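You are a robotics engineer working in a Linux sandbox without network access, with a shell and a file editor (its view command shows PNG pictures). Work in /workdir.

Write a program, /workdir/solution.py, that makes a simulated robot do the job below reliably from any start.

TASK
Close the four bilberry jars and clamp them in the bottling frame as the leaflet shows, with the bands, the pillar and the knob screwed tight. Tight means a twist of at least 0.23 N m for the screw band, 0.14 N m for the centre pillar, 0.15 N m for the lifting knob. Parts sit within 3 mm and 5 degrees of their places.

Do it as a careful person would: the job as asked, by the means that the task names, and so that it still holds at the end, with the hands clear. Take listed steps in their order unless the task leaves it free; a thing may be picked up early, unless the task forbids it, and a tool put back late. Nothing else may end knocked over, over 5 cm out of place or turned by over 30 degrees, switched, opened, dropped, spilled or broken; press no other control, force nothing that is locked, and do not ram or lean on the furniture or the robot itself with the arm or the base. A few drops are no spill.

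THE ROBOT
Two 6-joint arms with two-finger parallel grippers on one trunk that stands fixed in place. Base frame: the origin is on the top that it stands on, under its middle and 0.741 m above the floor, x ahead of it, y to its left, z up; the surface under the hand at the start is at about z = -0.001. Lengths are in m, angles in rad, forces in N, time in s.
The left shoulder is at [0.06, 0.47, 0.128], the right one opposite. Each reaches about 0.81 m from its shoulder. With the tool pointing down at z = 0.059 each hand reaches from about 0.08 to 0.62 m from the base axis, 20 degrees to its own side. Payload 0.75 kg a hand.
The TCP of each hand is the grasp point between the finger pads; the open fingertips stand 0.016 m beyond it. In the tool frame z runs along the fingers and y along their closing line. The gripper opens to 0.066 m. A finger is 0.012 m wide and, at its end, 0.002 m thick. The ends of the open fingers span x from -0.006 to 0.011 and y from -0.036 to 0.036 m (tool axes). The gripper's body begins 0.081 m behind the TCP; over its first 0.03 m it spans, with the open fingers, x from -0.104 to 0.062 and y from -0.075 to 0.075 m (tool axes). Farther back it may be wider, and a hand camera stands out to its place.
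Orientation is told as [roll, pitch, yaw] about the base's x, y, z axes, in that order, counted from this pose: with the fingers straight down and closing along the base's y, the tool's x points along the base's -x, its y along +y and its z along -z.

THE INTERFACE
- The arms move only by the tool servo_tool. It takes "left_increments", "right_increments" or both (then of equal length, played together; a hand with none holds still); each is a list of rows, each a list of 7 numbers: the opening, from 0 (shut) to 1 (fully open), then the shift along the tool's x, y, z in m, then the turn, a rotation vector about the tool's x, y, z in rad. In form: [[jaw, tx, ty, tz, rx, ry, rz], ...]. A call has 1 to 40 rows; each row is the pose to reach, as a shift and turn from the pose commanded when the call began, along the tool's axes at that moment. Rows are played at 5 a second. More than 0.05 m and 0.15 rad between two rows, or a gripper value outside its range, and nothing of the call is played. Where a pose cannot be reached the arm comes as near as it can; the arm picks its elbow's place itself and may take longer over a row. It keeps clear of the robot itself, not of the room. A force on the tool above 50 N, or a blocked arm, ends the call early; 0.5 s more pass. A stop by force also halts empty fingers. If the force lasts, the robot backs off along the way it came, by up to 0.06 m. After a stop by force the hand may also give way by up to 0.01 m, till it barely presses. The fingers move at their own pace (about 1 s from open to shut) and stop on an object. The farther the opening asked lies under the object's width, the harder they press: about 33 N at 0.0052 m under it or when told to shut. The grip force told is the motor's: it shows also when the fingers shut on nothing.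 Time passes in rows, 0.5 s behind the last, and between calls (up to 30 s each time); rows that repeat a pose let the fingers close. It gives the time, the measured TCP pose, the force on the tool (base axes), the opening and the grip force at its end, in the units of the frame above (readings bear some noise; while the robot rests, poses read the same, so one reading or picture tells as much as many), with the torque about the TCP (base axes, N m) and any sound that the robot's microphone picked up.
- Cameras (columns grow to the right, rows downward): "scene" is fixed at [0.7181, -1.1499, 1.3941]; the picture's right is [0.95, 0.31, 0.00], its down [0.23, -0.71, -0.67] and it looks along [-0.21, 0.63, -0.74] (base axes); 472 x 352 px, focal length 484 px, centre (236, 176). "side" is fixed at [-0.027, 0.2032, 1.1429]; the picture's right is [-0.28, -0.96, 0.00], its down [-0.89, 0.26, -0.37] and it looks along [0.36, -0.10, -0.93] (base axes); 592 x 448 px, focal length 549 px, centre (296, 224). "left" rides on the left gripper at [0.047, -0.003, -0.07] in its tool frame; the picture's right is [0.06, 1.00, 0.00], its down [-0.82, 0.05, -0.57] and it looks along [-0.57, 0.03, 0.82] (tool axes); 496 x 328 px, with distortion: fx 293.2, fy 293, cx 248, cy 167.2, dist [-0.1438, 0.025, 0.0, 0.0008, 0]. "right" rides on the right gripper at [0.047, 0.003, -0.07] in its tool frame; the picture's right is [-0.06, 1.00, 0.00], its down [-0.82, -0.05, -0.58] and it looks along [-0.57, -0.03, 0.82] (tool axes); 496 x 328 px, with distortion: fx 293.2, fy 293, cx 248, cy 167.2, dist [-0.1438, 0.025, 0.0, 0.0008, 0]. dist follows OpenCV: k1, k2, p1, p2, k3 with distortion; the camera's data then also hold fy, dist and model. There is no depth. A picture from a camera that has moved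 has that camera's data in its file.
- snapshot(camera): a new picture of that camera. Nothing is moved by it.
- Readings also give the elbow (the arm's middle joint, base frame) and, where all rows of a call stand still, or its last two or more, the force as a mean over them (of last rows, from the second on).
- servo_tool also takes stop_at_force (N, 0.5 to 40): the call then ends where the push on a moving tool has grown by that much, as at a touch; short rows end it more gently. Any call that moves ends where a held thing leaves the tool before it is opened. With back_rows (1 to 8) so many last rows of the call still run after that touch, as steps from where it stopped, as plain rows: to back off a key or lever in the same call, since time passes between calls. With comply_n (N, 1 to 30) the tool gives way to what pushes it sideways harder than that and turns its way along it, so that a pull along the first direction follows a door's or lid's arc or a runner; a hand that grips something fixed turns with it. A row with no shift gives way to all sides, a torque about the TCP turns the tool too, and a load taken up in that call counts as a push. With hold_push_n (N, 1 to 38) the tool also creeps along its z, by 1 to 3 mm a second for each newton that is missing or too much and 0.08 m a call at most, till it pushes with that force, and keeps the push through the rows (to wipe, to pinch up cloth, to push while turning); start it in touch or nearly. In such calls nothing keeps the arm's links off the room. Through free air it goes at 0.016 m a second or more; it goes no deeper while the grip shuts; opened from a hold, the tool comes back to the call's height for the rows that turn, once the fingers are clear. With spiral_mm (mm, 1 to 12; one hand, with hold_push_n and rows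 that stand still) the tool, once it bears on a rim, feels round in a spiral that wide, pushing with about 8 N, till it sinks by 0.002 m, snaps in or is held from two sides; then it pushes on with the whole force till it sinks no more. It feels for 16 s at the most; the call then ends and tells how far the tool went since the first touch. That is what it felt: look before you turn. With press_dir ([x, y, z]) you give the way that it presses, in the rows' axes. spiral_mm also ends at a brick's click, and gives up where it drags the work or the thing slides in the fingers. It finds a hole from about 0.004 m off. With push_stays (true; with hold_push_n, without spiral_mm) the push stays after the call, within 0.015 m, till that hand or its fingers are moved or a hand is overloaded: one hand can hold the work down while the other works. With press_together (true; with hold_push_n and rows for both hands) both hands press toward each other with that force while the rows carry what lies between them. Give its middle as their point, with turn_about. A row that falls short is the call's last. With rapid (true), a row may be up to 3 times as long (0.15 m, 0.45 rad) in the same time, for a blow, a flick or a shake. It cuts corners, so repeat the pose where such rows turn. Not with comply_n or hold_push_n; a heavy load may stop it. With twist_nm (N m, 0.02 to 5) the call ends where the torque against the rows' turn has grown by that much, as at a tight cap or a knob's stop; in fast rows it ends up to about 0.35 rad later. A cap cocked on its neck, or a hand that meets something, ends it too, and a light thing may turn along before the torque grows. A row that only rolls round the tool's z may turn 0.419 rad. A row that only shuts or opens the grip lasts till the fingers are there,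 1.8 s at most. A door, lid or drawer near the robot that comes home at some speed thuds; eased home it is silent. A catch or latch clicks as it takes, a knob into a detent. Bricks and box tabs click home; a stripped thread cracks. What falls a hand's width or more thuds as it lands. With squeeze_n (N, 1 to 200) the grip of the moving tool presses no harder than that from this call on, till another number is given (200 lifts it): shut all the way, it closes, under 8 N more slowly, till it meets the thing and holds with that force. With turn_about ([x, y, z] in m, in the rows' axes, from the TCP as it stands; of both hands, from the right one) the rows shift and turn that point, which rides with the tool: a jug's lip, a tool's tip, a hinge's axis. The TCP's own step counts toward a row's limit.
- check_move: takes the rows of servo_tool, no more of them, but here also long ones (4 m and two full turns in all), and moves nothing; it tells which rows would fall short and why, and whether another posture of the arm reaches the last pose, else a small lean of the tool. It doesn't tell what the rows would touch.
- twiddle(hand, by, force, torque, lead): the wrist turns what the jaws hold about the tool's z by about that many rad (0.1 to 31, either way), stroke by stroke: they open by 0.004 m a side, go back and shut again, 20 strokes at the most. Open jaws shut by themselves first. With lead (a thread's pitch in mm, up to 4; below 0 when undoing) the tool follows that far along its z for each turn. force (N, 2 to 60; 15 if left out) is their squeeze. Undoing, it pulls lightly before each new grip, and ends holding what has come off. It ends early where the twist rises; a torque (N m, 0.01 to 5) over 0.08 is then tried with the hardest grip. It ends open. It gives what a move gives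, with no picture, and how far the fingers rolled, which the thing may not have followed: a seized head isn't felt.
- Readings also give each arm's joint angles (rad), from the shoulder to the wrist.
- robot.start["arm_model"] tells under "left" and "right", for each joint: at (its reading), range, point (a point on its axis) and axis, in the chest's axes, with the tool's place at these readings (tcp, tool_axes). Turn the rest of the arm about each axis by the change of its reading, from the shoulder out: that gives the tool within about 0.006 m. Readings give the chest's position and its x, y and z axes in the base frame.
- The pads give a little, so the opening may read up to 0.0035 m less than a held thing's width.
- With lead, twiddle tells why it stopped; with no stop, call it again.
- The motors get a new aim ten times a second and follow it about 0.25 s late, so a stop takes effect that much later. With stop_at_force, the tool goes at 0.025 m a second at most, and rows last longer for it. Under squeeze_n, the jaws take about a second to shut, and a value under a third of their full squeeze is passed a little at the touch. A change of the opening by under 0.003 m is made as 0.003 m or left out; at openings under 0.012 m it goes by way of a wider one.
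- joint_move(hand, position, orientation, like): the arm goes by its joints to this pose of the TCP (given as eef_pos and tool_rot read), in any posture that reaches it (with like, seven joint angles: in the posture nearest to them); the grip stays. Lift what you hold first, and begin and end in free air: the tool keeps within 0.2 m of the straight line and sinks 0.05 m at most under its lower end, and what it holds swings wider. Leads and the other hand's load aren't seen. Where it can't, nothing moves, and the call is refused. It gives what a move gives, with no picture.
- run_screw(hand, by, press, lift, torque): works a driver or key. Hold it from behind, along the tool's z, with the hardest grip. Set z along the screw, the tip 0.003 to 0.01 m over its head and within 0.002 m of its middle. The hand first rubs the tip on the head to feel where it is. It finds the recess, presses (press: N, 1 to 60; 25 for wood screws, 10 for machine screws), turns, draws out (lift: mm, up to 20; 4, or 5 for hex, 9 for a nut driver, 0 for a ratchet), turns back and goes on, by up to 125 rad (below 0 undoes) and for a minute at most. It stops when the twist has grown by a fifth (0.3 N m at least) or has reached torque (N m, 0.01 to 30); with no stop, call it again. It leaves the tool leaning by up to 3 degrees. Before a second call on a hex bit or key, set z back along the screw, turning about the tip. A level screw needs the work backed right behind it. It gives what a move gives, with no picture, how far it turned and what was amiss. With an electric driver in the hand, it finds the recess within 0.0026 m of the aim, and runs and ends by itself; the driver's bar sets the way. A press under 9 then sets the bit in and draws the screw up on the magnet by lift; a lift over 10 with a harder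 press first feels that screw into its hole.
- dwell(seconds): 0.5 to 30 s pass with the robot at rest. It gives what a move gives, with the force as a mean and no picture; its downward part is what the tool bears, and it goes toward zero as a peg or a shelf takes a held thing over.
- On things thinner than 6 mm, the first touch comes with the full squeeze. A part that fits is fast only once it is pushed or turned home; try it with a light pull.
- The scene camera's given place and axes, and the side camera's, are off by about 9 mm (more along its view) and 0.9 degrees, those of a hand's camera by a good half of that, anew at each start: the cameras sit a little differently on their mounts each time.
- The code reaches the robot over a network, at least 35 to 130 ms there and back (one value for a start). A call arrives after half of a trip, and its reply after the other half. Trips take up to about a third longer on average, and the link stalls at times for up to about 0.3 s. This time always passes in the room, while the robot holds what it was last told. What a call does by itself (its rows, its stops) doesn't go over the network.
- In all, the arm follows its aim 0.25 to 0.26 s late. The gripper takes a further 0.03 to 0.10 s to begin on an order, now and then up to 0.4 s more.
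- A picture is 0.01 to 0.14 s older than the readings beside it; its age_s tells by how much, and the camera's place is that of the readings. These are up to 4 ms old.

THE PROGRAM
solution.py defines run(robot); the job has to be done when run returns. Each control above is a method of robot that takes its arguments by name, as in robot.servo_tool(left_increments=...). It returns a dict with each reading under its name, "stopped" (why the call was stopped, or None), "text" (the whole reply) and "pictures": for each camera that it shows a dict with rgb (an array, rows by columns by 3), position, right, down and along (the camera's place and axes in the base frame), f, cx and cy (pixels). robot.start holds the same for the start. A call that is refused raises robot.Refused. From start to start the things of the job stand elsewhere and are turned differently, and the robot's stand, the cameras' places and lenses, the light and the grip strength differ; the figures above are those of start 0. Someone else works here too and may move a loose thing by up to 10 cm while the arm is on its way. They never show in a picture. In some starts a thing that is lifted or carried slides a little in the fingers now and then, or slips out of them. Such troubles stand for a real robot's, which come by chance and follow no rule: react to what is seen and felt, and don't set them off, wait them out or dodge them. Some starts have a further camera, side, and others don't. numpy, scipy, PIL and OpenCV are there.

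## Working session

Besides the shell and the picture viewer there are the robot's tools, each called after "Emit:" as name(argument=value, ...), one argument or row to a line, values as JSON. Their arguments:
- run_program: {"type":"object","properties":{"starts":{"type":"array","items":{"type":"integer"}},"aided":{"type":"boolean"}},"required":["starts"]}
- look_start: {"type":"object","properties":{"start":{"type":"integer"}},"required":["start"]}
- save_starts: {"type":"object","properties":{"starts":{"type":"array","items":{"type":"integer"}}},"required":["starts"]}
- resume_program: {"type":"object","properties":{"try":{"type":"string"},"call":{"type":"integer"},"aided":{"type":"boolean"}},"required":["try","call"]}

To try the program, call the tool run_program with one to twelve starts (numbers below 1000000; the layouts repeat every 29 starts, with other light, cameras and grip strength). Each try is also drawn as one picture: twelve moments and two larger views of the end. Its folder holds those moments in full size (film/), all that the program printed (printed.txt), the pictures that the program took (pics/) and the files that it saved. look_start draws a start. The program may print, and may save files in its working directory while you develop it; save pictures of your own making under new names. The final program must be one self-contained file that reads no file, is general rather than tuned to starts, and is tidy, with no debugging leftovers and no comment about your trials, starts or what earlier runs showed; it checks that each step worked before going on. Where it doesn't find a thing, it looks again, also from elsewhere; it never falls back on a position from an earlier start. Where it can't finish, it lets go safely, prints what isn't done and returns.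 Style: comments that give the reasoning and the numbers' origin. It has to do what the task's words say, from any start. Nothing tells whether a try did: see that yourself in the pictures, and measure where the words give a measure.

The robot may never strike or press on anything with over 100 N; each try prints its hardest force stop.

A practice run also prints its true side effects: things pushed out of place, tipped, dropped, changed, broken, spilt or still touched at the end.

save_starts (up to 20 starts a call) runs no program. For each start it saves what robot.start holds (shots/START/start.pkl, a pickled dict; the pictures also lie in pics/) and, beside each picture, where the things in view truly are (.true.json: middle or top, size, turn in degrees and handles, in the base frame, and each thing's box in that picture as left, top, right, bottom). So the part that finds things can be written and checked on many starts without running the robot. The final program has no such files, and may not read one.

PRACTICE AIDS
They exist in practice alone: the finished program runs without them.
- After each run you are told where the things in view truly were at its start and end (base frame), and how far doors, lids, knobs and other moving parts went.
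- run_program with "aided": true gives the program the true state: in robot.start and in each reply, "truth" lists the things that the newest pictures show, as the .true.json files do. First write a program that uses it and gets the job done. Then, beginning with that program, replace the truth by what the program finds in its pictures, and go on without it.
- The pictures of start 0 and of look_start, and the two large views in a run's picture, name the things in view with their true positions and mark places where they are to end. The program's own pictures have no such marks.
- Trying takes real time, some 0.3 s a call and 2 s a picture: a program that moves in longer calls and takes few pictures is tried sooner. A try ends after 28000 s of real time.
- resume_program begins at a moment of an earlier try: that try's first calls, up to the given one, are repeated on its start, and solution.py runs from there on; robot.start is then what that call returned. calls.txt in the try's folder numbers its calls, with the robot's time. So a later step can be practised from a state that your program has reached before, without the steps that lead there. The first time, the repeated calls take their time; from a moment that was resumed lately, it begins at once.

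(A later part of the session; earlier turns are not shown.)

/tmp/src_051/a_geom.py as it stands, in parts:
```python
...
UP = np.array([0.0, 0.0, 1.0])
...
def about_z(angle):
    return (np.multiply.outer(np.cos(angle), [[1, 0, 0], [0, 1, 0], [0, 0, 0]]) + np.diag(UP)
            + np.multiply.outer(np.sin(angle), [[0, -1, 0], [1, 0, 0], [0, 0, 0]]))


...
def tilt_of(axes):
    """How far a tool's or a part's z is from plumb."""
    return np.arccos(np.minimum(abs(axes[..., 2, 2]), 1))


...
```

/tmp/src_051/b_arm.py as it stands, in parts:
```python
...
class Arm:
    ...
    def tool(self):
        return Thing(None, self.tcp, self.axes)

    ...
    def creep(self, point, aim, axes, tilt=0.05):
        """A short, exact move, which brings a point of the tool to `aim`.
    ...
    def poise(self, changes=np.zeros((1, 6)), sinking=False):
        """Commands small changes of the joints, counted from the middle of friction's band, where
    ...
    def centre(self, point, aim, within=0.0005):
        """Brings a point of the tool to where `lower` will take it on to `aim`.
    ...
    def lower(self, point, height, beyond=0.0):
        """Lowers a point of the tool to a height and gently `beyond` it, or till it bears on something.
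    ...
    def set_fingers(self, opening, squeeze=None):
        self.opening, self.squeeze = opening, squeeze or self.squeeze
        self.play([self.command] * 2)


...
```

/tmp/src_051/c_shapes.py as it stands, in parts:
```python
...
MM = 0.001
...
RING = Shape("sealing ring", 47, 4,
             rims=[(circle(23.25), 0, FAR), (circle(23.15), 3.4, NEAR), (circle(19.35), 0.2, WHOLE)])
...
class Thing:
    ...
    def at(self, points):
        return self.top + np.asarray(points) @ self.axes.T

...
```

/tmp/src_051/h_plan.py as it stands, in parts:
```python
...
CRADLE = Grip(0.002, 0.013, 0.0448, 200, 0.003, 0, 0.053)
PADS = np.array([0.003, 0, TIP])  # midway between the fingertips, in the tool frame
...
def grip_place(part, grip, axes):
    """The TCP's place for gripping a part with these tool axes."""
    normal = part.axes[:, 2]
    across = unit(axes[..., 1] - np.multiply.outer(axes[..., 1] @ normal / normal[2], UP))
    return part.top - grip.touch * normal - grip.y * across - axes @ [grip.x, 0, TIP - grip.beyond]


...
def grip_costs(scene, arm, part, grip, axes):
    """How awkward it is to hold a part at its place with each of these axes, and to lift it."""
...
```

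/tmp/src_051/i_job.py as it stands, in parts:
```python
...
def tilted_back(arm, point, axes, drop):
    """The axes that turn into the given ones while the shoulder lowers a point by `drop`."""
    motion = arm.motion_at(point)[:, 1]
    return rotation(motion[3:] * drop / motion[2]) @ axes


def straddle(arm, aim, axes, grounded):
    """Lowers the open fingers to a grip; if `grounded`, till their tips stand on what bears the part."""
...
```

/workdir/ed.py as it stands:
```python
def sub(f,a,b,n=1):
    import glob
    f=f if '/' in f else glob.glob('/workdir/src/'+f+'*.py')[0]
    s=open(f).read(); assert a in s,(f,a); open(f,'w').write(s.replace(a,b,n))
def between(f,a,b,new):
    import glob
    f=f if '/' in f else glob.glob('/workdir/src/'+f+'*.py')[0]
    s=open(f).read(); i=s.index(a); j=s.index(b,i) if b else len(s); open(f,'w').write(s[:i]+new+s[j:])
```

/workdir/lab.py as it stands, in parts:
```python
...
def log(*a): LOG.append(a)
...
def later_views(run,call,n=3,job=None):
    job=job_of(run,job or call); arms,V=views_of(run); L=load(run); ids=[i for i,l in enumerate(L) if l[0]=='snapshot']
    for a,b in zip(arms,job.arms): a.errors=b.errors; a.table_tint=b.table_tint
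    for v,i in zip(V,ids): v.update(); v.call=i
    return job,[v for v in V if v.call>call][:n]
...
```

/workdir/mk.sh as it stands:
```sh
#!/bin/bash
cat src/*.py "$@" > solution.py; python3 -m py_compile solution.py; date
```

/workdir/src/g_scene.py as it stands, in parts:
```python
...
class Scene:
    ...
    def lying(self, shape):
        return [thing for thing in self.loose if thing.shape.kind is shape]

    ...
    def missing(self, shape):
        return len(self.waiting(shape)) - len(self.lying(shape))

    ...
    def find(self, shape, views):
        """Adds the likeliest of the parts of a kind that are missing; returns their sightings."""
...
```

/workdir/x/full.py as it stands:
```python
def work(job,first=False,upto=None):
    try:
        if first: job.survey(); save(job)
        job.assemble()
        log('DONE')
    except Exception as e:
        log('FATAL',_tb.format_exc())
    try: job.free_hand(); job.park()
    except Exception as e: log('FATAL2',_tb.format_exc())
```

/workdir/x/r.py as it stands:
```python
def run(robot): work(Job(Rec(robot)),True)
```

```bash
cd /workdir && cat > /tmp/e.py <<'E'
from ed import *
between('i','def straddle','def level_axes','''def straddle(arm, aim, axes, beyond):
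    """Lowers the open fingers to a grip and gently `beyond` it, unless their tips stand on something."""
    for _ in range(3):  # the shoulder sticks and slips, and may end some millimetres too deep
        arm.creep(PADS, aim + 0.007 * UP, tilted_back(arm, PADS, axes, 0.007))
        arm.centre(PADS, aim, 0.0008)
        arm.lower(PADS, aim[2], beyond)
        arm.poise()
        if arm.tool.at(PADS)[2] > aim[2] - beyond - 0.002:
            break


def close_on(scene, arm, part, axes):
    """Lowers the fingers round a part and closes them. Returns where they aimed, and with which axes."""
    grip, beyond = arm.grip, 0
    grounded = part.top[2] < scene.frame.top[2] + 0.01
    if part.shape is RING:  # too low for a grip by sight alone; but on a jar there is no ground to feel for
        beyond = 0.005 if grounded else MM
    for turn in (0, 0.26, 0.13):
        if turn:
            arm.set_fingers(grip.gape)
            beside = about_z([turn, -turn]) @ axes
            axes = beside[grip_costs(scene, arm, part, grip, beside).argmin()]
        aim = grip_place(part, grip, axes) + axes @ PADS
        straddle(arm, aim, axes, beyond)
        arm.set_fingers(grip.width if grip is CRADLE else 0, grip.squeeze)
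        log('  shut', (arm.tool.at(PADS) - aim) @ axes * 1e3, arm.force.round(), arm.width, arm.pinch)
        # Pads that have bitten into a ring's 4 mm wall drag it along as they open, so they try beside that place.
        if not (grip.y and grounded and 0.002 < arm.width < 0.00365):
            break
    return aim, axes


''')
between('i','        aim = grip_place(part, grip, axes) + axes @ PADS\n        # A ring is too low','        scene.loose.remove(part)','''        aim, axes = close_on(scene, arm, part, axes)
        if arm.tool.at(PADS)[2] < aim[2] + 0.007:
            scene.barred.pop()
''')
E
python3 - < /tmp/e.py; ./mk.sh x/dev.py x/full.py x/r.py; cat > /tmp/a.py <<'E'
from lab import *
job,V=later_views('051_start240',628,3); sc=job.scene
print(sc.missing(RING),sc.hints[RING]); t=time.time(); sc.find(RING,V); print(time.time()-t,[(t.top*1e3,np.degrees(tilt_of(t.axes))) for t in sc.lying(RING)],sc.missing(RING),[len(s) for s in sc.stacks])
E
python3 - < /tmp/a.py
```

```text
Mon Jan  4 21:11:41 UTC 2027
1 [array([0.39, 0.14, 0.07])]
1.7791032791137695 [(array([382.45, 145.55,  79.16]), np.float64(14.323944878270593))] 0 [4, 4, 4, 2, 1]
```

Emit:
run_program(
  starts=[232,233,234,235,236,237,238,239,241,242,243,244],
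  aided=true,
)

```text
start 232: the program ran to its end; ended at 2066 s after 1073 calls; force stops 0; side effects: none; picture: runs/052_start232/film.png
truly, at the start (base frame, m): bottling frame middle [0.336, 0.044, 0.022], turned -77.0 degrees; bilberry jar middle [0.097, 0.101, 0.039], turned -65.0 degrees; sealing ring middle [0.311, -0.131, 0.025], turned -82.0 degrees; glass disc middle [0.398, -0.201, 0.005], turned -79.0 degrees; bilberry jar middle [0.37, 0.318, 0.039], turned 172.0 degrees; sealing ring middle [0.384, -0.12, 0.025], turned -82.0 degrees; glass disc middle [0.136, -0.07, 0.005], turned -42.0 degrees; bilberry jar middle [0.463, 0.28, 0.039], turned -136.0 degrees; sealing ring middle [0.458, -0.109, 0.025], turned -82.0 degrees; glass disc middle [0.35, -0.382, 0.005], turned -72.0 degrees; bilberry jar middle [0.172, 0.299, 0.039], turned -47.0 degrees; sealing ring middle [0.531, -0.099, 0.025], turned -82.0 degrees; glass disc middle [0.551, -0.341, 0.005], turned -145.0 degrees; keeper plate middle [0.283, 0.486, 0.01], turned 81.0 degrees; screw band middle [0.438, -0.327, 0.009], turned 119.0 degrees; screw band middle [0.172, -0.173, 0.009], turned -28.0 degrees
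truly, at the end (base frame, m): bottling frame middle [0.336, 0.044, 0.022], turned -77.0 degrees; bilberry jar middle [0.294, -0.024, 0.046], turned -77.0 degrees; sealing ring middle [0.377, 0.111, 0.086], turned 10.0 degrees; glass disc middle [0.294, -0.025, 0.086], turned -109.0 degrees; bilberry jar middle [0.268, 0.085, 0.046], turned 102.0 degrees; sealing ring middle [0.403, 0.002, 0.086], turned -90.0 degrees; glass disc middle [0.377, 0.111, 0.086], turned -57.0 degrees; bilberry jar middle [0.403, 0.002, 0.046], turned -168.0 degrees; sealing ring middle [0.293, -0.024, 0.086], turned -39.0 degrees; glass disc middle [0.402, 0.002, 0.086], turned -48.0 degrees; bilberry jar middle [0.377, 0.111, 0.046], turned -78.0 degrees; sealing ring middle [0.268, 0.085, 0.086], turned -173.0 degrees; glass disc middle [0.268, 0.086, 0.086], turned -88.0 degrees; keeper plate middle [0.335, 0.043, 0.107], turned 2.0 degrees; screw band middle [0.403, 0.002, 0.085], turned 134.0 degrees; screw band middle [0.294, -0.024, 0.085], turned -51.0 degrees

start 233: the program ran to its end; ended at 2069 s after 1019 calls; force stops 0; side effects: none; picture: runs/052_start233/film.png
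truly, at the start (base frame, m): bottling frame middle [0.236, 0.095, 0.018], turned -171.0 degrees; bilberry jar middle [0.396, 0.354, 0.036], turned -115.0 degrees; sealing ring middle [0.233, -0.083, 0.021], turned -97.0 degrees; glass disc middle [0.119, -0.07, 0.001], turned 112.0 degrees; bilberry jar middle [0.195, 0.328, 0.036], turned 53.0 degrees; sealing ring middle [0.306, -0.092, 0.021], turned -97.0 degrees; glass disc middle [0.213, -0.21, 0.001], turned -129.0 degrees; bilberry jar middle [0.509, 0.389, 0.036], turned 122.0 degrees; sealing ring middle [0.38, -0.1, 0.021], turned -97.0 degrees; glass disc middle [0.482, -0.021, 0.001], turned -20.0 degrees; bilberry jar middle [0.429, 0.221, 0.036], turned 69.0 degrees; sealing ring middle [0.453, -0.109, 0.021], turned -97.0 degrees; glass disc middle [0.399, -0.357, 0.001], turned -169.0 degrees; keeper plate middle [0.522, 0.566, 0.006], turned -168.0 degrees; screw band middle [0.321, -0.183, 0.005], turned -98.0 degrees; screw band middle [0.249, -0.342, 0.005], turned -133.0 degrees
truly, at the end (base frame, m): bottling frame middle [0.235, 0.097, 0.018], turned -171.0 degrees; bilberry jar middle [0.282, 0.161, 0.043], turned -172.0 degrees; sealing ring middle [0.171, 0.144, 0.082], turned -73.0 degrees; glass disc middle [0.282, 0.161, 0.083], turned 172.0 degrees; bilberry jar middle [0.171, 0.144, 0.043], turned 8.0 degrees; sealing ring middle [0.281, 0.161, 0.082], turned 38.0 degrees; glass disc middle [0.188, 0.033, 0.083], turned -112.0 degrees; bilberry jar middle [0.299, 0.05, 0.043], turned 8.0 degrees; sealing ring middle [0.188, 0.034, 0.082], turned -9.0 degrees; glass disc middle [0.171, 0.144, 0.083], turned 8.0 degrees; bilberry jar middle [0.188, 0.034, 0.043], turned 9.0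 degrees; sealing ring middle [0.299, 0.05, 0.082], turned -176.0 degrees; glass disc middle [0.299, 0.05, 0.083], turned -125.0 degrees; keeper plate middle [0.234, 0.098, 0.104], turned 99.0 degrees; screw band middle [0.188, 0.034, 0.081], turned -92.0 degrees; screw band middle [0.299, 0.05, 0.081], turned -41.0 degrees

start 234: the program ran to its end; ended at 1993 s after 975 calls; force stops 0; side effects: none; picture: runs/052_start234/film.png
truly, at the start (base frame, m): bottling frame middle [0.362, -0.022, 0.014], turned -75.0 degrees; bilberry jar middle [0.137, 0.062, 0.031], turned 15.0 degrees; sealing ring middle [0.324, -0.185, 0.017], turned -81.0 degrees; glass disc middle [0.223, -0.193, -0.003], turned -38.0 degrees; bilberry jar middle [0.421, 0.236, 0.031], turned 3.0 degrees; sealing ring middle [0.397, -0.174, 0.017], turned -81.0 degrees; glass disc middle [0.519, 0.018, -0.003], turned -141.0 degrees; bilberry jar middle [0.131, 0.181, 0.031], turned 29.0 degrees; sealing ring middle [0.47, -0.163, 0.017], turned -81.0 degrees; glass disc middle [0.149, -0.081, -0.003], turned 21.0 degrees; bilberry jar middle [0.263, 0.189, 0.031], turned 161.0 degrees; sealing ring middle [0.543, -0.151, 0.017], turned -81.0 degrees; glass disc middle [0.328, -0.292, -0.003], turned -149.0 degrees; keeper plate middle [0.26, 0.434, 0.002], turned 109.0 degrees; screw band middle [0.581, -0.427, 0.001], turned 65.0 degrees; screw band middle [0.482, -0.476, 0.001], turned -90.0 degrees
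truly, at the end (base frame, m): bottling frame middle [0.361, -0.024, 0.014], turned -75.0 degrees; bilberry jar middle [0.43, -0.063, 0.038], turned -76.0 degrees; sealing ring middle [0.43, -0.063, 0.077], turned -24.0 degrees; glass disc middle [0.291, 0.014, 0.078], turned -44.0 degrees; bilberry jar middle [0.4, 0.045, 0.038], turned -75.0 degrees; sealing ring middle [0.292, 0.015, 0.077], turned 5.0 degrees; glass disc middle [0.399, 0.045, 0.078], turned -157.0 degrees; bilberry jar middle [0.322, -0.093, 0.038], turned 15.0 degrees; sealing ring middle [0.322, -0.093, 0.077], turned -53.0 degrees; glass disc middle [0.429, -0.063, 0.078], turned -13.0 degrees; bilberry jar middle [0.292, 0.015, 0.038], turned 104.0 degrees; sealing ring middle [0.4, 0.045, 0.077], turned 37.0 degrees; glass disc middle [0.322, -0.093, 0.078], turned -121.0 degrees; keeper plate middle [0.361, -0.024, 0.099], turned 170.0 degrees; screw band middle [0.292, 0.015, 0.076], turned 65.0 degrees; screw band middle [0.43, -0.063, 0.076], turned -53.0 degrees

start 235: the program ran to its end; ended at 1890 s after 959 calls; force stops 0; side effects: none; picture: runs/052_start235/film.png
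truly, at the start (base frame, m): bottling frame middle [0.335, -0.011, 0.02], turned -80.0 degrees; bilberry jar middle [0.488, 0.127, 0.037], turned 119.0 degrees; sealing ring middle [0.299, -0.171, 0.023], turned -85.0 degrees; glass disc middle [0.255, -0.293, 0.003], turned 96.0 degrees; bilberry jar middle [0.242, 0.157, 0.037], turned -122.0 degrees; sealing ring middle [0.372, -0.164, 0.023], turned -85.0 degrees; glass disc middle [0.617, -0.392, 0.003], turned -39.0 degrees; bilberry jar middle [0.193, 0.251, 0.037], turned 6.0 degrees; sealing ring middle [0.446, -0.158, 0.023], turned -85.0 degrees; glass disc middle [0.347, -0.399, 0.003], turned 118.0 degrees; bilberry jar middle [0.392, 0.298, 0.037], turned -22.0 degrees; sealing ring middle [0.52, -0.152, 0.023], turned -85.0 degrees; glass disc middle [0.505, -0.053, 0.003], turned 34.0 degrees; keeper plate middle [0.269, 0.506, 0.008], turned -171.0 degrees; screw band middle [0.44, -0.312, 0.007], turned 63.0 degrees; screw band middle [0.253, -0.427, 0.007], turned -73.0 degrees
truly, at the end (base frame, m): bottling frame middle [0.333, -0.009, 0.02], turned -80.0 degrees; bilberry jar middle [0.288, -0.074, 0.044], turned 100.0 degrees; sealing ring middle [0.288, -0.073, 0.084], turned -54.0 degrees; glass disc middle [0.288, -0.073, 0.084], turned 110.0 degrees; bilberry jar middle [0.378, 0.056, 0.044], turned -171.0 degrees; sealing ring middle [0.398, -0.054, 0.084], turned -12.0 degrees; glass disc middle [0.268, 0.036, 0.084], turned 21.0 degrees; bilberry jar middle [0.268, 0.036, 0.044], turned 10.0 degrees; sealing ring middle [0.268, 0.036, 0.084], turned 14.0 degrees; glass disc middle [0.398, -0.054, 0.084], turned 147.0 degrees; bilberry jar middle [0.398, -0.054, 0.044], turned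 -80.0 degrees; sealing ring middle [0.378, 0.055, 0.084], turned -145.0 degrees; glass disc middle [0.378, 0.056, 0.084], turned 3.0 degrees; keeper plate middle [0.332, -0.009, 0.105], turned 99.0 degrees; screw band middle [0.288, -0.074, 0.083], turned 99.0 degrees; screw band middle [0.268, 0.036, 0.083], turned -37.0 degrees

start 236: the program ran to its end; ended at 2126 s after 1020 calls; force stops 0; side effects: none; picture: runs/052_start236/film.png
truly, at the start (base frame, m): bottling frame middle [0.179, 0.089, 0.02], turned -91.0 degrees; bilberry jar middle [0.532, 0.18, 0.038], turned -91.0 degrees; sealing ring middle [0.27, -0.112, 0.023], turned -97.0 degrees; glass disc middle [0.237, -0.284, 0.003], turned -38.0 degrees; bilberry jar middle [0.331, 0.282, 0.038], turned -76.0 degrees; sealing ring middle [0.343, -0.121, 0.023], turned -97.0 degrees; glass disc middle [0.455, -0.425, 0.003], turned -20.0 degrees; bilberry jar middle [0.339, -0.013, 0.038], turned 69.0 degrees; sealing ring middle [0.417, -0.13, 0.023], turned -97.0 degrees; glass disc middle [0.293, -0.369, 0.003], turned -89.0 degrees; bilberry jar middle [0.441, 0.245, 0.038], turned 53.0 degrees; sealing ring middle [0.49, -0.139, 0.023], turned -97.0 degrees; glass disc middle [0.149, -0.123, 0.003], turned -22.0 degrees; keeper plate middle [0.415, 0.5, 0.008], turned 115.0 degrees; screw band middle [0.6, -0.406, 0.007], turned -172.0 degrees; screw band middle [0.424, -0.312, 0.007], turned 76.0 degrees
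truly, at the end (base frame, m): bottling frame middle [0.178, 0.092, 0.02], turned -90.0 degrees; bilberry jar middle [0.234, 0.036, 0.045], turned 178.0 degrees; sealing ring middle [0.234, 0.147, 0.084], turned -32.0 degrees; glass disc middle [0.233, 0.036, 0.085], turned -7.0 degrees; bilberry jar middle [0.122, 0.148, 0.045], turned -91.0 degrees; sealing ring middle [0.122, 0.036, 0.084], turned 48.0 degrees; glass disc middle [0.122, 0.148, 0.085], turned 70.0 degrees; bilberry jar middle [0.122, 0.036, 0.045], turned 88.0 degrees; sealing ring middle [0.233, 0.036, 0.084], turned 19.0 degrees; glass disc middle [0.121, 0.036, 0.085], turned -32.0 degrees; bilberry jar middle [0.234, 0.148, 0.045], turned -1.0 degrees; sealing ring middle [0.122, 0.148, 0.084], turned 126.0 degrees; glass disc middle [0.234, 0.147, 0.085], turned -2.0 degrees; keeper plate middle [0.178, 0.092, 0.106], turned 22.0 degrees; screw band middle [0.234, 0.148, 0.083], turned 178.0 degrees; screw band middle [0.122, 0.036, 0.083], turned 125.0 degrees

start 237: the program ran to its end; ended at 2264 s after 1059 calls; force stops 0; side effects: none; picture: runs/052_start237/film.png
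truly, at the start (base frame, m): bottling frame middle [0.293, 0.127, 0.015], turned -95.0 degrees; bilberry jar middle [0.117, 0.165, 0.033], turned 148.0 degrees; sealing ring middle [0.221, -0.027, 0.018], turned -93.0 degrees; glass disc middle [0.522, -0.207, -0.002], turned 57.0 degrees; bilberry jar middle [0.334, 0.405, 0.033], turned 160.0 degrees; sealing ring middle [0.295, -0.031, 0.018], turned -93.0 degrees; glass disc middle [0.265, -0.114, -0.002], turned 140.0 degrees; bilberry jar middle [0.131, -0.06, 0.033], turned 126.0 degrees; sealing ring middle [0.369, -0.035, 0.018], turned -93.0 degrees; glass disc middle [0.332, -0.339, -0.002], turned 1.0 degrees; bilberry jar middle [0.404, 0.321, 0.033], turned 90.0 degrees; sealing ring middle [0.443, -0.039, 0.018], turned -93.0 degrees; glass disc middle [0.278, -0.249, -0.002], turned -2.0 degrees; keeper plate middle [0.321, 0.606, 0.003], turned -132.0 degrees; screw band middle [0.449, -0.335, 0.002], turned -58.0 degrees; screw band middle [0.158, -0.187, 0.002], turned -45.0 degrees
truly, at the end (base frame, m): bottling frame middle [0.282, 0.134, 0.015], turned -93.0 degrees; bilberry jar middle [0.23, 0.193, 0.04], turned 87.0 degrees; sealing ring middle [0.341, 0.187, 0.079], turned -153.0 degrees; glass disc middle [0.23, 0.192, 0.08], turned 145.0 degrees; bilberry jar middle [0.336, 0.075, 0.04], turned 87.0 degrees; sealing ring middle [0.23, 0.193, 0.079], turned -140.0 degrees; glass disc middle [0.341, 0.187, 0.08], turned 151.0 degrees; bilberry jar middle [0.224, 0.08, 0.04], turned 176.0 degrees; sealing ring middle [0.223, 0.08, 0.079], turned -127.0 degrees; glass disc middle [0.224, 0.08, 0.08], turned 45.0 degrees; bilberry jar middle [0.341, 0.187, 0.04], turned 86.0 degrees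; glass disc middle [0.336, 0.074, 0.08], turned 7.0 degrees; keeper plate middle [0.282, 0.134, 0.101], turned 105.0 degrees; screw band middle [0.336, 0.075, 0.078], turned 39.0 degrees; screw band middle [0.224, 0.08, 0.078], turned -22.0 degrees; screw band middle [0.23, 0.193, 0.078], turned 71.0 degrees

start 238: the program ran to its end; ended at 2098 s after 1009 calls; force stops 0; side effects: none; picture: runs/052_start238/film.png
truly, at the start (base frame, m): bottling frame middle [0.347, 0.08, 0.013], turned -87.0 degrees; bilberry jar middle [0.389, 0.38, 0.031], turned 142.0 degrees; sealing ring middle [0.305, -0.086, 0.016], turned -87.0 degrees; glass disc middle [0.226, -0.077, -0.004], turned -106.0 degrees; bilberry jar middle [0.125, 0.17, 0.031], turned -173.0 degrees; sealing ring middle [0.379, -0.083, 0.016], turned -87.0 degrees; glass disc middle [0.33, -0.169, -0.004], turned -103.0 degrees; bilberry jar middle [0.511, 0.142, 0.031], turned -165.0 degrees; sealing ring middle [0.453, -0.08, 0.016], turned -87.0 degrees; glass disc middle [0.57, -0.271, -0.004], turned 1.0 degrees; bilberry jar middle [0.294, 0.293, 0.031], turned -15.0 degrees; sealing ring middle [0.527, -0.076, 0.016], turned -87.0 degrees; glass disc middle [0.638, -0.146, -0.004], turned -108.0 degrees; keeper plate middle [0.343, 0.608, 0.001], turned -180.0 degrees; screw band middle [0.377, -0.265, 0.0], turned -82.0 degrees; screw band middle [0.158, -0.166, 0.0], turned -131.0 degrees
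truly, at the end (base frame, m): bottling frame middle [0.347, 0.079, 0.013], turned -87.0 degrees; bilberry jar middle [0.294, 0.02, 0.038], turned 92.0 degrees; sealing ring middle [0.4, 0.139, 0.077], turned 1.0 degrees; glass disc middle [0.399, 0.139, 0.078], turned -125.0 degrees; bilberry jar middle [0.399, 0.139, 0.038], turned -178.0 degrees; sealing ring middle [0.406, 0.027, 0.077], turned 28.0 degrees; glass disc middle [0.295, 0.02, 0.078], turned -134.0 degrees; bilberry jar middle [0.406, 0.027, 0.038], turned -178.0 degrees; sealing ring middle [0.294, 0.02, 0.077], turned -17.0 degrees; glass disc middle [0.406, 0.026, 0.078], turned 30.0 degrees; bilberry jar middle [0.287, 0.132, 0.038], turned -88.0 degrees; sealing ring middle [0.288, 0.132, 0.077], turned 147.0 degrees; glass disc middle [0.287, 0.133, 0.078], turned -92.0 degrees; keeper plate middle [0.346, 0.08, 0.099], turned 60.0 degrees; screw band middle [0.406, 0.027, 0.076], turned -30.0 degrees; screw band middle [0.399, 0.139, 0.076], turned -110.0 degrees

start 239: the program ran to its end; ended at 2022 s after 1003 calls; force stops 0; side effects: none; picture: runs/052_start239/film.png
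truly, at the start (base frame, m): bottling frame middle [0.321, -0.019, 0.022], turned -82.0 degrees; bilberry jar middle [0.1, 0.241, 0.039], turned 43.0 degrees; sealing ring middle [0.296, -0.191, 0.025], turned -78.0 degrees; glass disc middle [0.427, -0.424, 0.005], turned -169.0 degrees; bilberry jar middle [0.132, 0.073, 0.039], turned 168.0 degrees; sealing ring middle [0.368, -0.175, 0.025], turned -78.0 degrees; glass disc middle [0.526, -0.36, 0.005], turned -5.0 degrees; bilberry jar middle [0.489, 0.013, 0.039], turned 20.0 degrees; sealing ring middle [0.441, -0.16, 0.025], turned -78.0 degrees; glass disc middle [0.117, -0.098, 0.005], turned 155.0 degrees; bilberry jar middle [0.33, 0.216, 0.039], turned -51.0 degrees; sealing ring middle [0.513, -0.144, 0.025], turned -78.0 degrees; glass disc middle [0.507, -0.276, 0.005], turned -94.0 degrees; keeper plate middle [0.326, 0.395, 0.01], turned 91.0 degrees; screw band middle [0.396, -0.28, 0.009], turned -77.0 degrees; screw band middle [0.152, -0.211, 0.009], turned -89.0 degrees
truly, at the end (base frame, m): bottling frame middle [0.32, -0.017, 0.022], turned -82.0 degrees; bilberry jar middle [0.257, 0.03, 0.046], turned 7.0 degrees; sealing ring middle [0.257, 0.03, 0.085], turned 26.0 degrees; glass disc middle [0.271, -0.081, 0.086], turned -112.0 degrees; bilberry jar middle [0.383, -0.065, 0.046], turned 97.0 degrees; sealing ring middle [0.383, -0.065, 0.085], turned -6.0 degrees; glass disc middle [0.383, -0.065, 0.086], turned 24.0 degrees; bilberry jar middle [0.272, -0.08, 0.046], turned 6.0 degrees; sealing ring middle [0.272, -0.081, 0.085], turned 6.0 degrees; glass disc middle [0.367, 0.046, 0.086], turned -176.0 degrees; bilberry jar middle [0.368, 0.046, 0.046], turned -84.0 degrees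; sealing ring middle [0.367, 0.046, 0.085], turned -154.0 degrees; glass disc middle [0.257, 0.03, 0.086], turned -50.0 degrees; keeper plate middle [0.32, -0.018, 0.107], turned 35.0 degrees; screw band middle [0.383, -0.065, 0.084], turned -72.0 degrees; screw band middle [0.272, -0.08, 0.084], turned -113.0 degrees

start 241: the program ran to its end; ended at 1942 s after 966 calls; force stops 0; side effects: none; picture: runs/052_start241/film.png
truly, at the start (base frame, m): bottling frame middle [0.314, 0.012, 0.022], turned -99.0 degrees; bilberry jar middle [0.102, 0.042, 0.04], turned -26.0 degrees; sealing ring middle [0.232, -0.125, 0.025], turned -101.0 degrees; glass disc middle [0.122, -0.066, 0.005], turned -58.0 degrees; bilberry jar middle [0.357, 0.255, 0.04], turned 126.0 degrees; sealing ring middle [0.305, -0.139, 0.025], turned -101.0 degrees; glass disc middle [0.107, -0.15, 0.005], turned 136.0 degrees; bilberry jar middle [0.49, 0.11, 0.04], turned 101.0 degrees; sealing ring middle [0.377, -0.153, 0.025], turned -101.0 degrees; glass disc middle [0.307, -0.393, 0.005], turned 152.0 degrees; bilberry jar middle [0.582, 0.316, 0.04], turned 166.0 degrees; sealing ring middle [0.45, -0.168, 0.025], turned -101.0 degrees; glass disc middle [0.482, -0.048, 0.005], turned -27.0 degrees; keeper plate middle [0.353, 0.434, 0.01], turned -100.0 degrees; screw band middle [0.035, -0.226, 0.009], turned 52.0 degrees; screw band middle [0.301, -0.263, 0.009], turned -180.0 degrees
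truly, at the end (base frame, m): bottling frame middle [0.314, 0.012, 0.022], turned -100.0 degrees; bilberry jar middle [0.36, -0.053, 0.047], turned -101.0 degrees; sealing ring middle [0.378, 0.058, 0.086], turned -22.0 degrees; glass disc middle [0.379, 0.057, 0.087], turned -29.0 degrees; bilberry jar middle [0.268, 0.076, 0.047], turned 79.0 degrees; sealing ring middle [0.25, -0.034, 0.086], turned -11.0 degrees; glass disc middle [0.36, -0.053, 0.087], turned 106.0 degrees; bilberry jar middle [0.378, 0.058, 0.047], turned 169.0 degrees; sealing ring middle [0.359, -0.053, 0.086], turned -41.0 degrees; glass disc middle [0.249, -0.034, 0.087], turned -148.0 degrees; bilberry jar middle [0.249, -0.034, 0.047], turned 79.0 degrees; sealing ring middle [0.268, 0.076, 0.086], turned -178.0 degrees; glass disc middle [0.268, 0.076, 0.087], turned -29.0 degrees; keeper plate middle [0.314, 0.013, 0.108], turned 167.0 degrees; screw band middle [0.36, -0.053, 0.085], turned 12.0 degrees; screw band middle [0.268, 0.076, 0.085], turned -141.0 degrees

start 242: the program ran to its end; ended at 2045 s after 986 calls; force stops 0; side effects: none; picture: runs/052_start242/film.png
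truly, at the start (base frame, m): bottling frame middle [0.22, 0.073, 0.017], turned -71.0 degrees; bilberry jar middle [0.288, 0.282, 0.035], turned -88.0 degrees; sealing ring middle [0.307, -0.088, 0.02], turned -85.0 degrees; glass disc middle [0.403, 0.024, 0.0], turned -120.0 degrees; bilberry jar middle [0.116, 0.318, 0.035], turned 19.0 degrees; sealing ring middle [0.381, -0.082, 0.02], turned -85.0 degrees; glass disc middle [0.407, -0.335, 0.0], turned 78.0 degrees; bilberry jar middle [0.456, 0.219, 0.035], turned -12.0 degrees; sealing ring middle [0.455, -0.075, 0.02], turned -85.0 degrees; glass disc middle [0.165, -0.177, 0.0], turned -127.0 degrees; bilberry jar middle [0.45, 0.324, 0.035], turned 31.0 degrees; sealing ring middle [0.528, -0.069, 0.02], turned -85.0 degrees; glass disc middle [0.313, -0.17, 0.0], turned -94.0 degrees; keeper plate middle [0.283, 0.59, 0.005], turned 82.0 degrees; screw band middle [0.411, -0.161, 0.004], turned 20.0 degrees; screw band middle [0.523, -0.15, 0.004], turned 2.0 degrees
truly, at the end (base frame, m): bottling frame middle [0.218, 0.073, 0.017], turned -70.0 degrees; bilberry jar middle [0.147, 0.107, 0.042], turned -161.0 degrees; sealing ring middle [0.252, 0.145, 0.081], turned 29.0 degrees; glass disc middle [0.253, 0.145, 0.082], turned -132.0 degrees; bilberry jar middle [0.29, 0.04, 0.042], turned 20.0 degrees; sealing ring middle [0.185, 0.002, 0.081], turned -58.0 degrees; glass disc middle [0.185, 0.003, 0.082], turned 139.0 degrees; bilberry jar middle [0.252, 0.145, 0.042], turned 19.0 degrees; sealing ring middle [0.29, 0.04, 0.081], turned -26.0 degrees; glass disc middle [0.147, 0.108, 0.082], turned -132.0 degrees; bilberry jar middle [0.185, 0.001, 0.042], turned 19.0 degrees; sealing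 ring middle [0.146, 0.107, 0.081], turned 109.0 degrees; glass disc middle [0.29, 0.04, 0.082], turned -110.0 degrees; keeper plate middle [0.219, 0.073, 0.103], turned -31.0 degrees; screw band middle [0.29, 0.04, 0.08], turned -31.0 degrees; screw band middle [0.185, 0.001, 0.08], turned 66.0 degrees

start 243: the program ran to its end; ended at 2240 s after 1118 calls; force stops 0; side effects: none; picture: runs/052_start243/film.png
truly, at the start (base frame, m): bottling frame middle [0.313, 0.053, 0.014], turned -81.0 degrees; bilberry jar middle [0.102, 0.221, 0.032], turned 87.0 degrees; sealing ring middle [0.307, -0.106, 0.017], turned -78.0 degrees; glass disc middle [0.194, -0.302, -0.003], turned 144.0 degrees; bilberry jar middle [0.188, 0.288, 0.032], turned 173.0 degrees; sealing ring middle [0.379, -0.09, 0.017], turned -78.0 degrees; glass disc middle [0.408, -0.283, -0.003], turned 114.0 degrees; bilberry jar middle [0.206, 0.196, 0.032], turned 26.0 degrees; sealing ring middle [0.452, -0.075, 0.017], turned -78.0 degrees; glass disc middle [0.141, -0.068, -0.003], turned 175.0 degrees; bilberry jar middle [0.247, 0.394, 0.032], turned 111.0 degrees; sealing ring middle [0.524, -0.059, 0.017], turned -78.0 degrees; glass disc middle [0.322, -0.235, -0.003], turned -24.0 degrees; keeper plate middle [0.238, 0.579, 0.002], turned -88.0 degrees; screw band middle [0.47, -0.178, 0.001], turned 84.0 degrees; screw band middle [0.586, -0.227, 0.001], turned -76.0 degrees
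truly, at the end (base frame, m): bottling frame middle [0.311, 0.055, 0.014], turned -81.0 degrees; bilberry jar middle [0.265, -0.009, 0.039], turned 98.0 degrees; sealing ring middle [0.248, 0.102, 0.078], turned -33.0 degrees; glass disc middle [0.264, -0.009, 0.079], turned 158.0 degrees; bilberry jar middle [0.375, 0.01, 0.039], turned -171.0 degrees; sealing ring middle [0.265, -0.009, 0.078], turned -13.0 degrees; glass disc middle [0.247, 0.103, 0.079], turned 159.0 degrees; bilberry jar middle [0.247, 0.102, 0.039], turned 8.0 degrees; sealing ring middle [0.376, 0.01, 0.078], turned -20.0 degrees; glass disc middle [0.358, 0.12, 0.079], turned -154.0 degrees; bilberry jar middle [0.358, 0.12, 0.039], turned 98.0 degrees; sealing ring middle [0.358, 0.12, 0.078], turned 39.0 degrees; glass disc middle [0.375, 0.01, 0.079], turned 0.0 degrees; keeper plate middle [0.311, 0.056, 0.1], turned 165.0 degrees; screw band middle [0.358, 0.12, 0.077], turned 108.0 degrees; screw band middle [0.247, 0.102, 0.077], turned -17.0 degrees

start 244: the program ran to its end; ended at 2235 s after 1068 calls; force stops 0; side effects: none; picture: runs/052_start244/film.png
truly, at the start (base frame, m): bottling frame middle [0.351, 0.031, 0.019], turned -91.0 degrees; bilberry jar middle [0.163, 0.129, 0.037], turned 81.0 degrees; sealing ring middle [0.309, -0.198, 0.022], turned -81.0 degrees; glass disc middle [0.534, -0.384, 0.002], turned 20.0 degrees; bilberry jar middle [0.175, 0.271, 0.037], turned -44.0 degrees; sealing ring middle [0.382, -0.186, 0.022], turned -81.0 degrees; glass disc middle [0.445, -0.435, 0.002], turned -48.0 degrees; bilberry jar middle [0.269, 0.193, 0.037], turned 170.0 degrees; sealing ring middle [0.455, -0.174, 0.022], turned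 -81.0 degrees; glass disc middle [0.181, -0.173, 0.002], turned -14.0 degrees; bilberry jar middle [0.567, 0.27, 0.037], turned 32.0 degrees; sealing ring middle [0.528, -0.162, 0.022], turned -81.0 degrees; glass disc middle [0.508, 0.025, 0.002], turned 29.0 degrees; keeper plate middle [0.292, 0.451, 0.007], turned -75.0 degrees; screw band middle [0.477, -0.297, 0.006], turned 163.0 degrees; screw band middle [0.145, -0.269, 0.006], turned -29.0 degrees
truly, at the end (base frame, m): bottling frame middle [0.351, 0.03, 0.019], turned -91.0 degrees; bilberry jar middle [0.294, -0.025, 0.044], turned 88.0 degrees; sealing ring middle [0.294, -0.024, 0.083], turned -5.0 degrees; glass disc middle [0.296, 0.087, 0.084], turned 76.0 degrees; bilberry jar middle [0.296, 0.087, 0.044], turned -92.0 degrees; sealing ring middle [0.406, -0.026, 0.083], turned -22.0 degrees; glass disc middle [0.293, -0.024, 0.084], turned 11.0 degrees; bilberry jar middle [0.408, 0.085, 0.044], turned 179.0 degrees; sealing ring middle [0.296, 0.087, 0.083], turned -6.0 degrees; glass disc middle [0.406, -0.026, 0.084], turned -28.0 degrees; bilberry jar middle [0.406, -0.026, 0.044], turned -2.0 degrees; sealing ring middle [0.408, 0.085, 0.083], turned -142.0 degrees; glass disc middle [0.408, 0.085, 0.084], turned 27.0 degrees; keeper plate middle [0.352, 0.03, 0.105], turned -151.0 degrees; screw band middle [0.296, 0.087, 0.082], turned -131.0 degrees; screw band middle [0.294, -0.025, 0.082], turned -39.0 degrees
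```

```bash
cd /workdir && ./lr 052; rm -rf /tmp/src_052; cp -r src /tmp/src_052
```

```text
232 J J Js J R R R wedged354 wedged357 wedged360 wedged363 [372 ring is not where it was] ? R D [463 disc is not where it was] ? D D D B B B Bs Is P K DONE 1071
233 J J J J R wedged246 wedged249 wedged252 wedged255 [262 ring is not where it was] ? ? R R R D D D D B B B Bs I Ps K DONE 1017
234 J J J J R R R R D D D D B B B B I P [852 lifting knob is not where it was] ? K DONE 973
235 J J Js J [189 fingers did not close properly on ring] R [264 fingers did not close properly on ring] R R R D D D D B B B B I P Kss DONE 957
236 J J J J R R wedged323 wedged326 wedged329 wedged332 R R D D D [509 disc is not where it was] ? D B Bs B B I P K DONE 1018
237 [53 jar is not where it was] ? J J [131 jar slipped out of fingers] ? J J R R R R D D D D B B B B Is P K DONE 1057
238 Js Js J J [177 fingers did not close properly on ring] R R R R D D D D B B Bss Bss I P K DONE 1007
239 J J J Js R R R R D D [499 disc sits askew] [505 disc is not where it was] ? D B B Bs B I P K DONE 1001
241 J J J J R R R R D D D D B B B Bs [764 centre pillar slid in fingers] ? I P Ks DONE 964
242 Jss J Js Jss [208 fingers did not close properly on ring] R R R R D D D D [535 band is not where it was] ? B B Bs B I P K DONE 984
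243 J J [111 jar needs another grip] J J R R R [376 fingers did not close properly on ring] R D D D D B B B [821 band is not where it was] ? B I P Ksssssss DONE 1116
244 ? [61 jar is not where it was] ? J Js [155 jar does not go in] ? Js Js R R R R D D D D B B B Bss I P Ks DONE 1066
```

View /workdir/runs/052_start243/film.png

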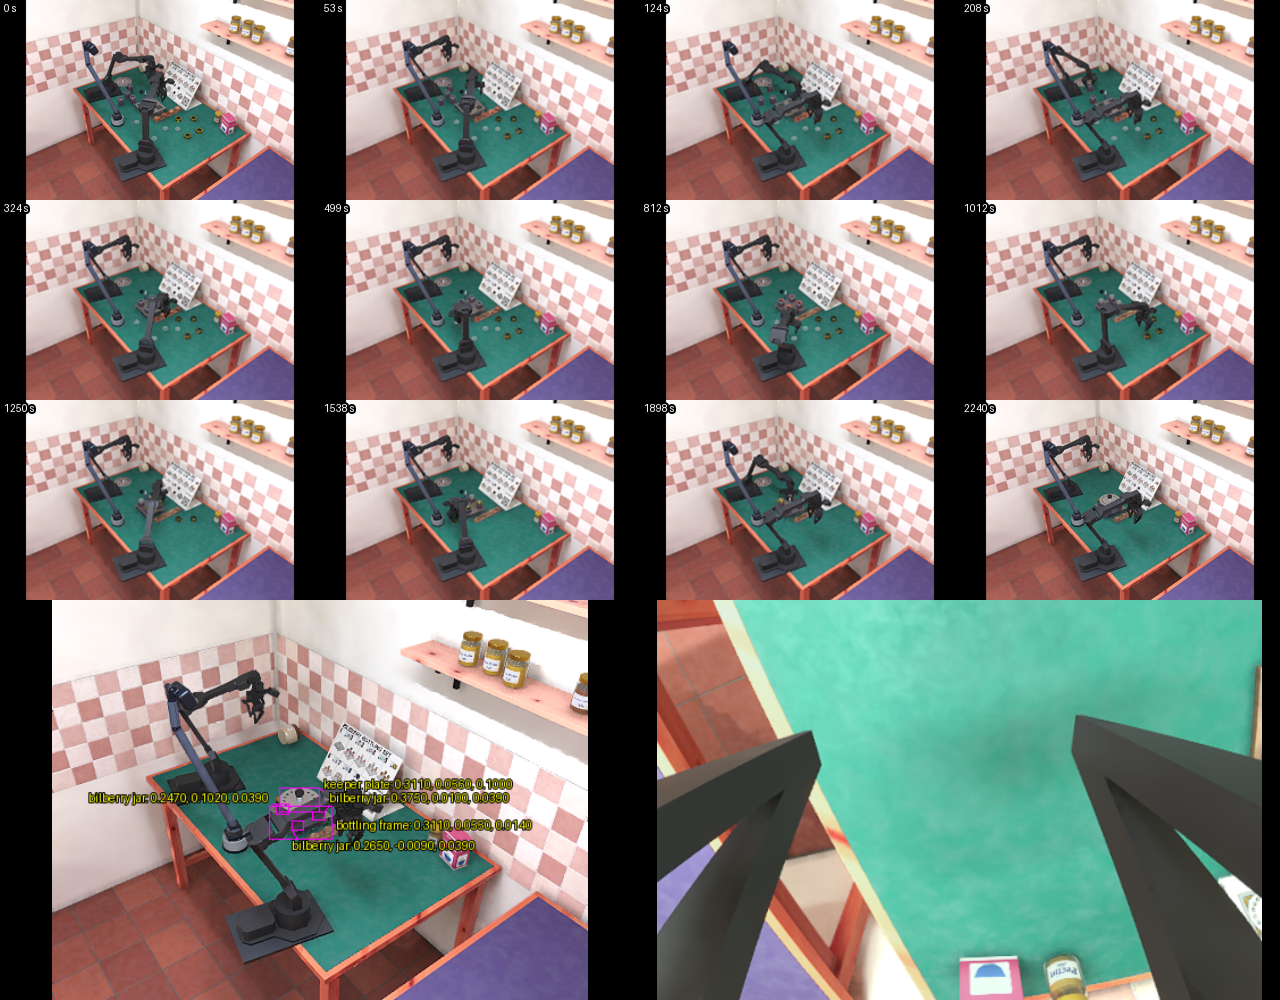

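```bash
cd /workdir && F="=====|shut|TROUBLE|SEE|RESULT|found|PUT|pose|STIR"; awk '$1>=484 && $1<=520' runs/052_start239/log.txt | grep -E "$F" | grep -v "SEE.*frame" | cut -c1-140; echo; awk '$1>=750 && $1<=775' runs/052_start241/log.txt | grep -E "$F" | cut -c1-140; echo; awk '$1>=122 && $1<=156' runs/052_start244/log.txt | grep -E "$F" | cut -c1-140
```

```text
484 SEE 81 held glass disc sup 0.87 seen 0.81 d [-0.62  0.06  0.64] [  3.77 -11.68  -0.  ]
484 SEE 83 target sealing ring sup 0.85 seen 0.67 d [ 0.61 -0.58  0.78] [0. 0. 0.]
492   pose [-2.  -0.1  2.6] tilt [-1.  6.] F [-3. -6.  4.] w 0.0447
492   pose [-2.  -0.1  2.6] tilt [-1.  6.] F [-3. -6.  4.] w 0.0447
492   pose [-2.  -0.1  2.6] tilt [-1.  6.] F [-3. -6.  4.] w 0.0447
497 SEE 85 set glass disc sup 0.92 seen 1.00 d [ 0.6  -0.71 -1.22] [ 70.83 230.66  -5.66]
497   RESULT glass disc [ 0.26 -0.98  3.15] tilt 13.8 sup 0.92 | TRUE off 3 top 18 tilt 14 fr -82 [321. -19.]
499 SEE 87 set glass disc sup 0.87 seen 1.00 d [-0.18 -0.62 -0.1 ] [ 61.99 223.25  -4.43]
499   RESULT glass disc [ 0.62 -0.17  2.11] tilt 13.3 sup 0.87 | TRUE off 3 top 18 tilt 14 fr -82 [321. -19.]
499 TROUBLE the glass disc sits askew
499 ===== glass disc left lean 0 cost 0.3076 [256.51  26.92  95.8 ] [134.   134.    10.25]
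503 SEE 88 take glass disc sup 0.72 seen 0.95 d [ 9.88 -0.28  2.24] [0. 0. 0.]
505 SEE 89 take glass disc sup 0.54 seen 0.88 d [-0.09 -0.22  1.2 ] [0. 0. 0.]
505 TROUBLE the glass disc is not where it was
515   found glass disc 0.6855 True 0.3451 [ 457.66 -168.22   10.25]
515   found glass disc 0.539 True 0.2 [256.46  25.54  92.72]
517 SEE 91 set glass disc sup 0.95 seen 1.00 d [2.51 0.74 3.46] [-5.39 15.9   0.31]
517   RESULT glass disc [ 0.12  2.43 -3.59] tilt 1.0 sup 0.95 | TRUE off 3 top 18 tilt 14 fr -82 [321. -19.]
517 ===== glass disc left lean 0.1 cost 1.163 [115.55 -98.84  10.25] [366.92  44.21  92.75]
519 SEE 92 take glass disc sup 0.39 seen 1.00 d [-0.69 -0.41  0.18] [0. 0. 0.]

752   PUT screw band | TRUE ? fr -100 [313.  12.]
752 ===== centre pillar left lean 0 cost 2.618 [403.53 149.52  58.94] [314.1   18.25  92.79]
755 SEE 117 take centre pillar sup 0.72 seen 1.00 d [ 0.26  0.19 -0.26] [  0.36  -1.41 -71.91]
757 SEE 118 take centre pillar sup 0.74 seen 1.00 d [ 0.21 -0.32  0.  ] [-0.26  0.32 33.61]
762   shut [ 0.18  0.26 -0.58] [-2.  2.  1.] 0.0214 33.2
764 TROUBLE the centre pillar slid in the fingers
775   found centre pillar 0.7036 True 0.2791 [402.03 152.37  58.94]
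775 ===== centre pillar left lean 0 cost 2.609 [402.03 152.37  58.94] [314.1   18.25  92.79]

123   pose [ 0.18  0.3  23.52] tilt [-8.  6.] F [-2.  4.  5.] w 0.0516
123   STIR 0.004
124   pose [-0.67 -0.69 18.19] tilt [-3. -3.] F [-2.  7. -3.] w 0.0516
128   pose [-0.95 -0.82  0.18] tilt [-0. -0.] F [-3.  8.  4.] w 0.0516
128   pose [-0.95 -0.82  0.18] tilt [-0. -0.] F [-3.  8.  4.] w 0.0516
133 SEE 13 frame bottling frame sup 0.91 seen 0.14 d [-0.11 -0.32 -0.13] [ 0.41 -0.17  3.24]
133 SEE 14 set jar sup 0.62 seen 1.00 d [ 0.7  -0.18  0.64] [ -9.33   0.76 -13.3 ]
133   RESULT jar [-0.15  0.62 -0.71] tilt 0.4 sup 0.62 | TRUE off 3 top 88 tilt 0 fr -91 [351.  31.]
133   PUT jar | TRUE off 4 top 88 tilt 0 fr -91 [351.  31.]
133 ===== jar left lean 0.05 cost 0.6548 [269.28 189.15  76.71] [409.35  82.42  83.84]
135 SEE 15 take jar sup 0.57 seen 1.00 d [ 1.81 -1.41  0.29] [ 3.05  0.01 62.71]
137 SEE 16 take jar sup 0.67 seen 0.86 d [ 0.44 -0.09 -0.34] [ 3.63 -0.07 69.33]
142   shut [-0.87  0.12 -0.11] [ 0. -2.  0.] 0.0528 21.7
145 SEE 17 held jar sup 0.56 seen 0.94 d [ 0.29  0.95 -0.4 ] [-2.42 -5.43 -0.38]
145 SEE 18 frame bottling frame sup 0.82 seen 0.11 d [-1.13 -1.09 -0.18] [0.06 0.08 3.19]
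151   pose [ 1.13  1.11 27.04] tilt [-12.  11.] F [-2.  3.  5.] w 0.0528
151   STIR 0.004
152   pose [-2.57  0.08 24.43] tilt [-4. -4.] F [-0.  1.  8.] w 0.0528
152   STIR 0.006
154   pose [-2.39  0.09 24.29] tilt [-1. -3.] F [-8. 13.  4.] w 0.0528
154   STIR 0.008
155   pose [-1.7   0.81 24.62] tilt [-4.  1.] F [ 3. -2.  8.] w 0.0528
155   pose [-1.7   0.81 24.62] tilt [-4.  1.] F [ 3. -2.  8.] w 0.0528
155 TROUBLE the jar does not go in
```

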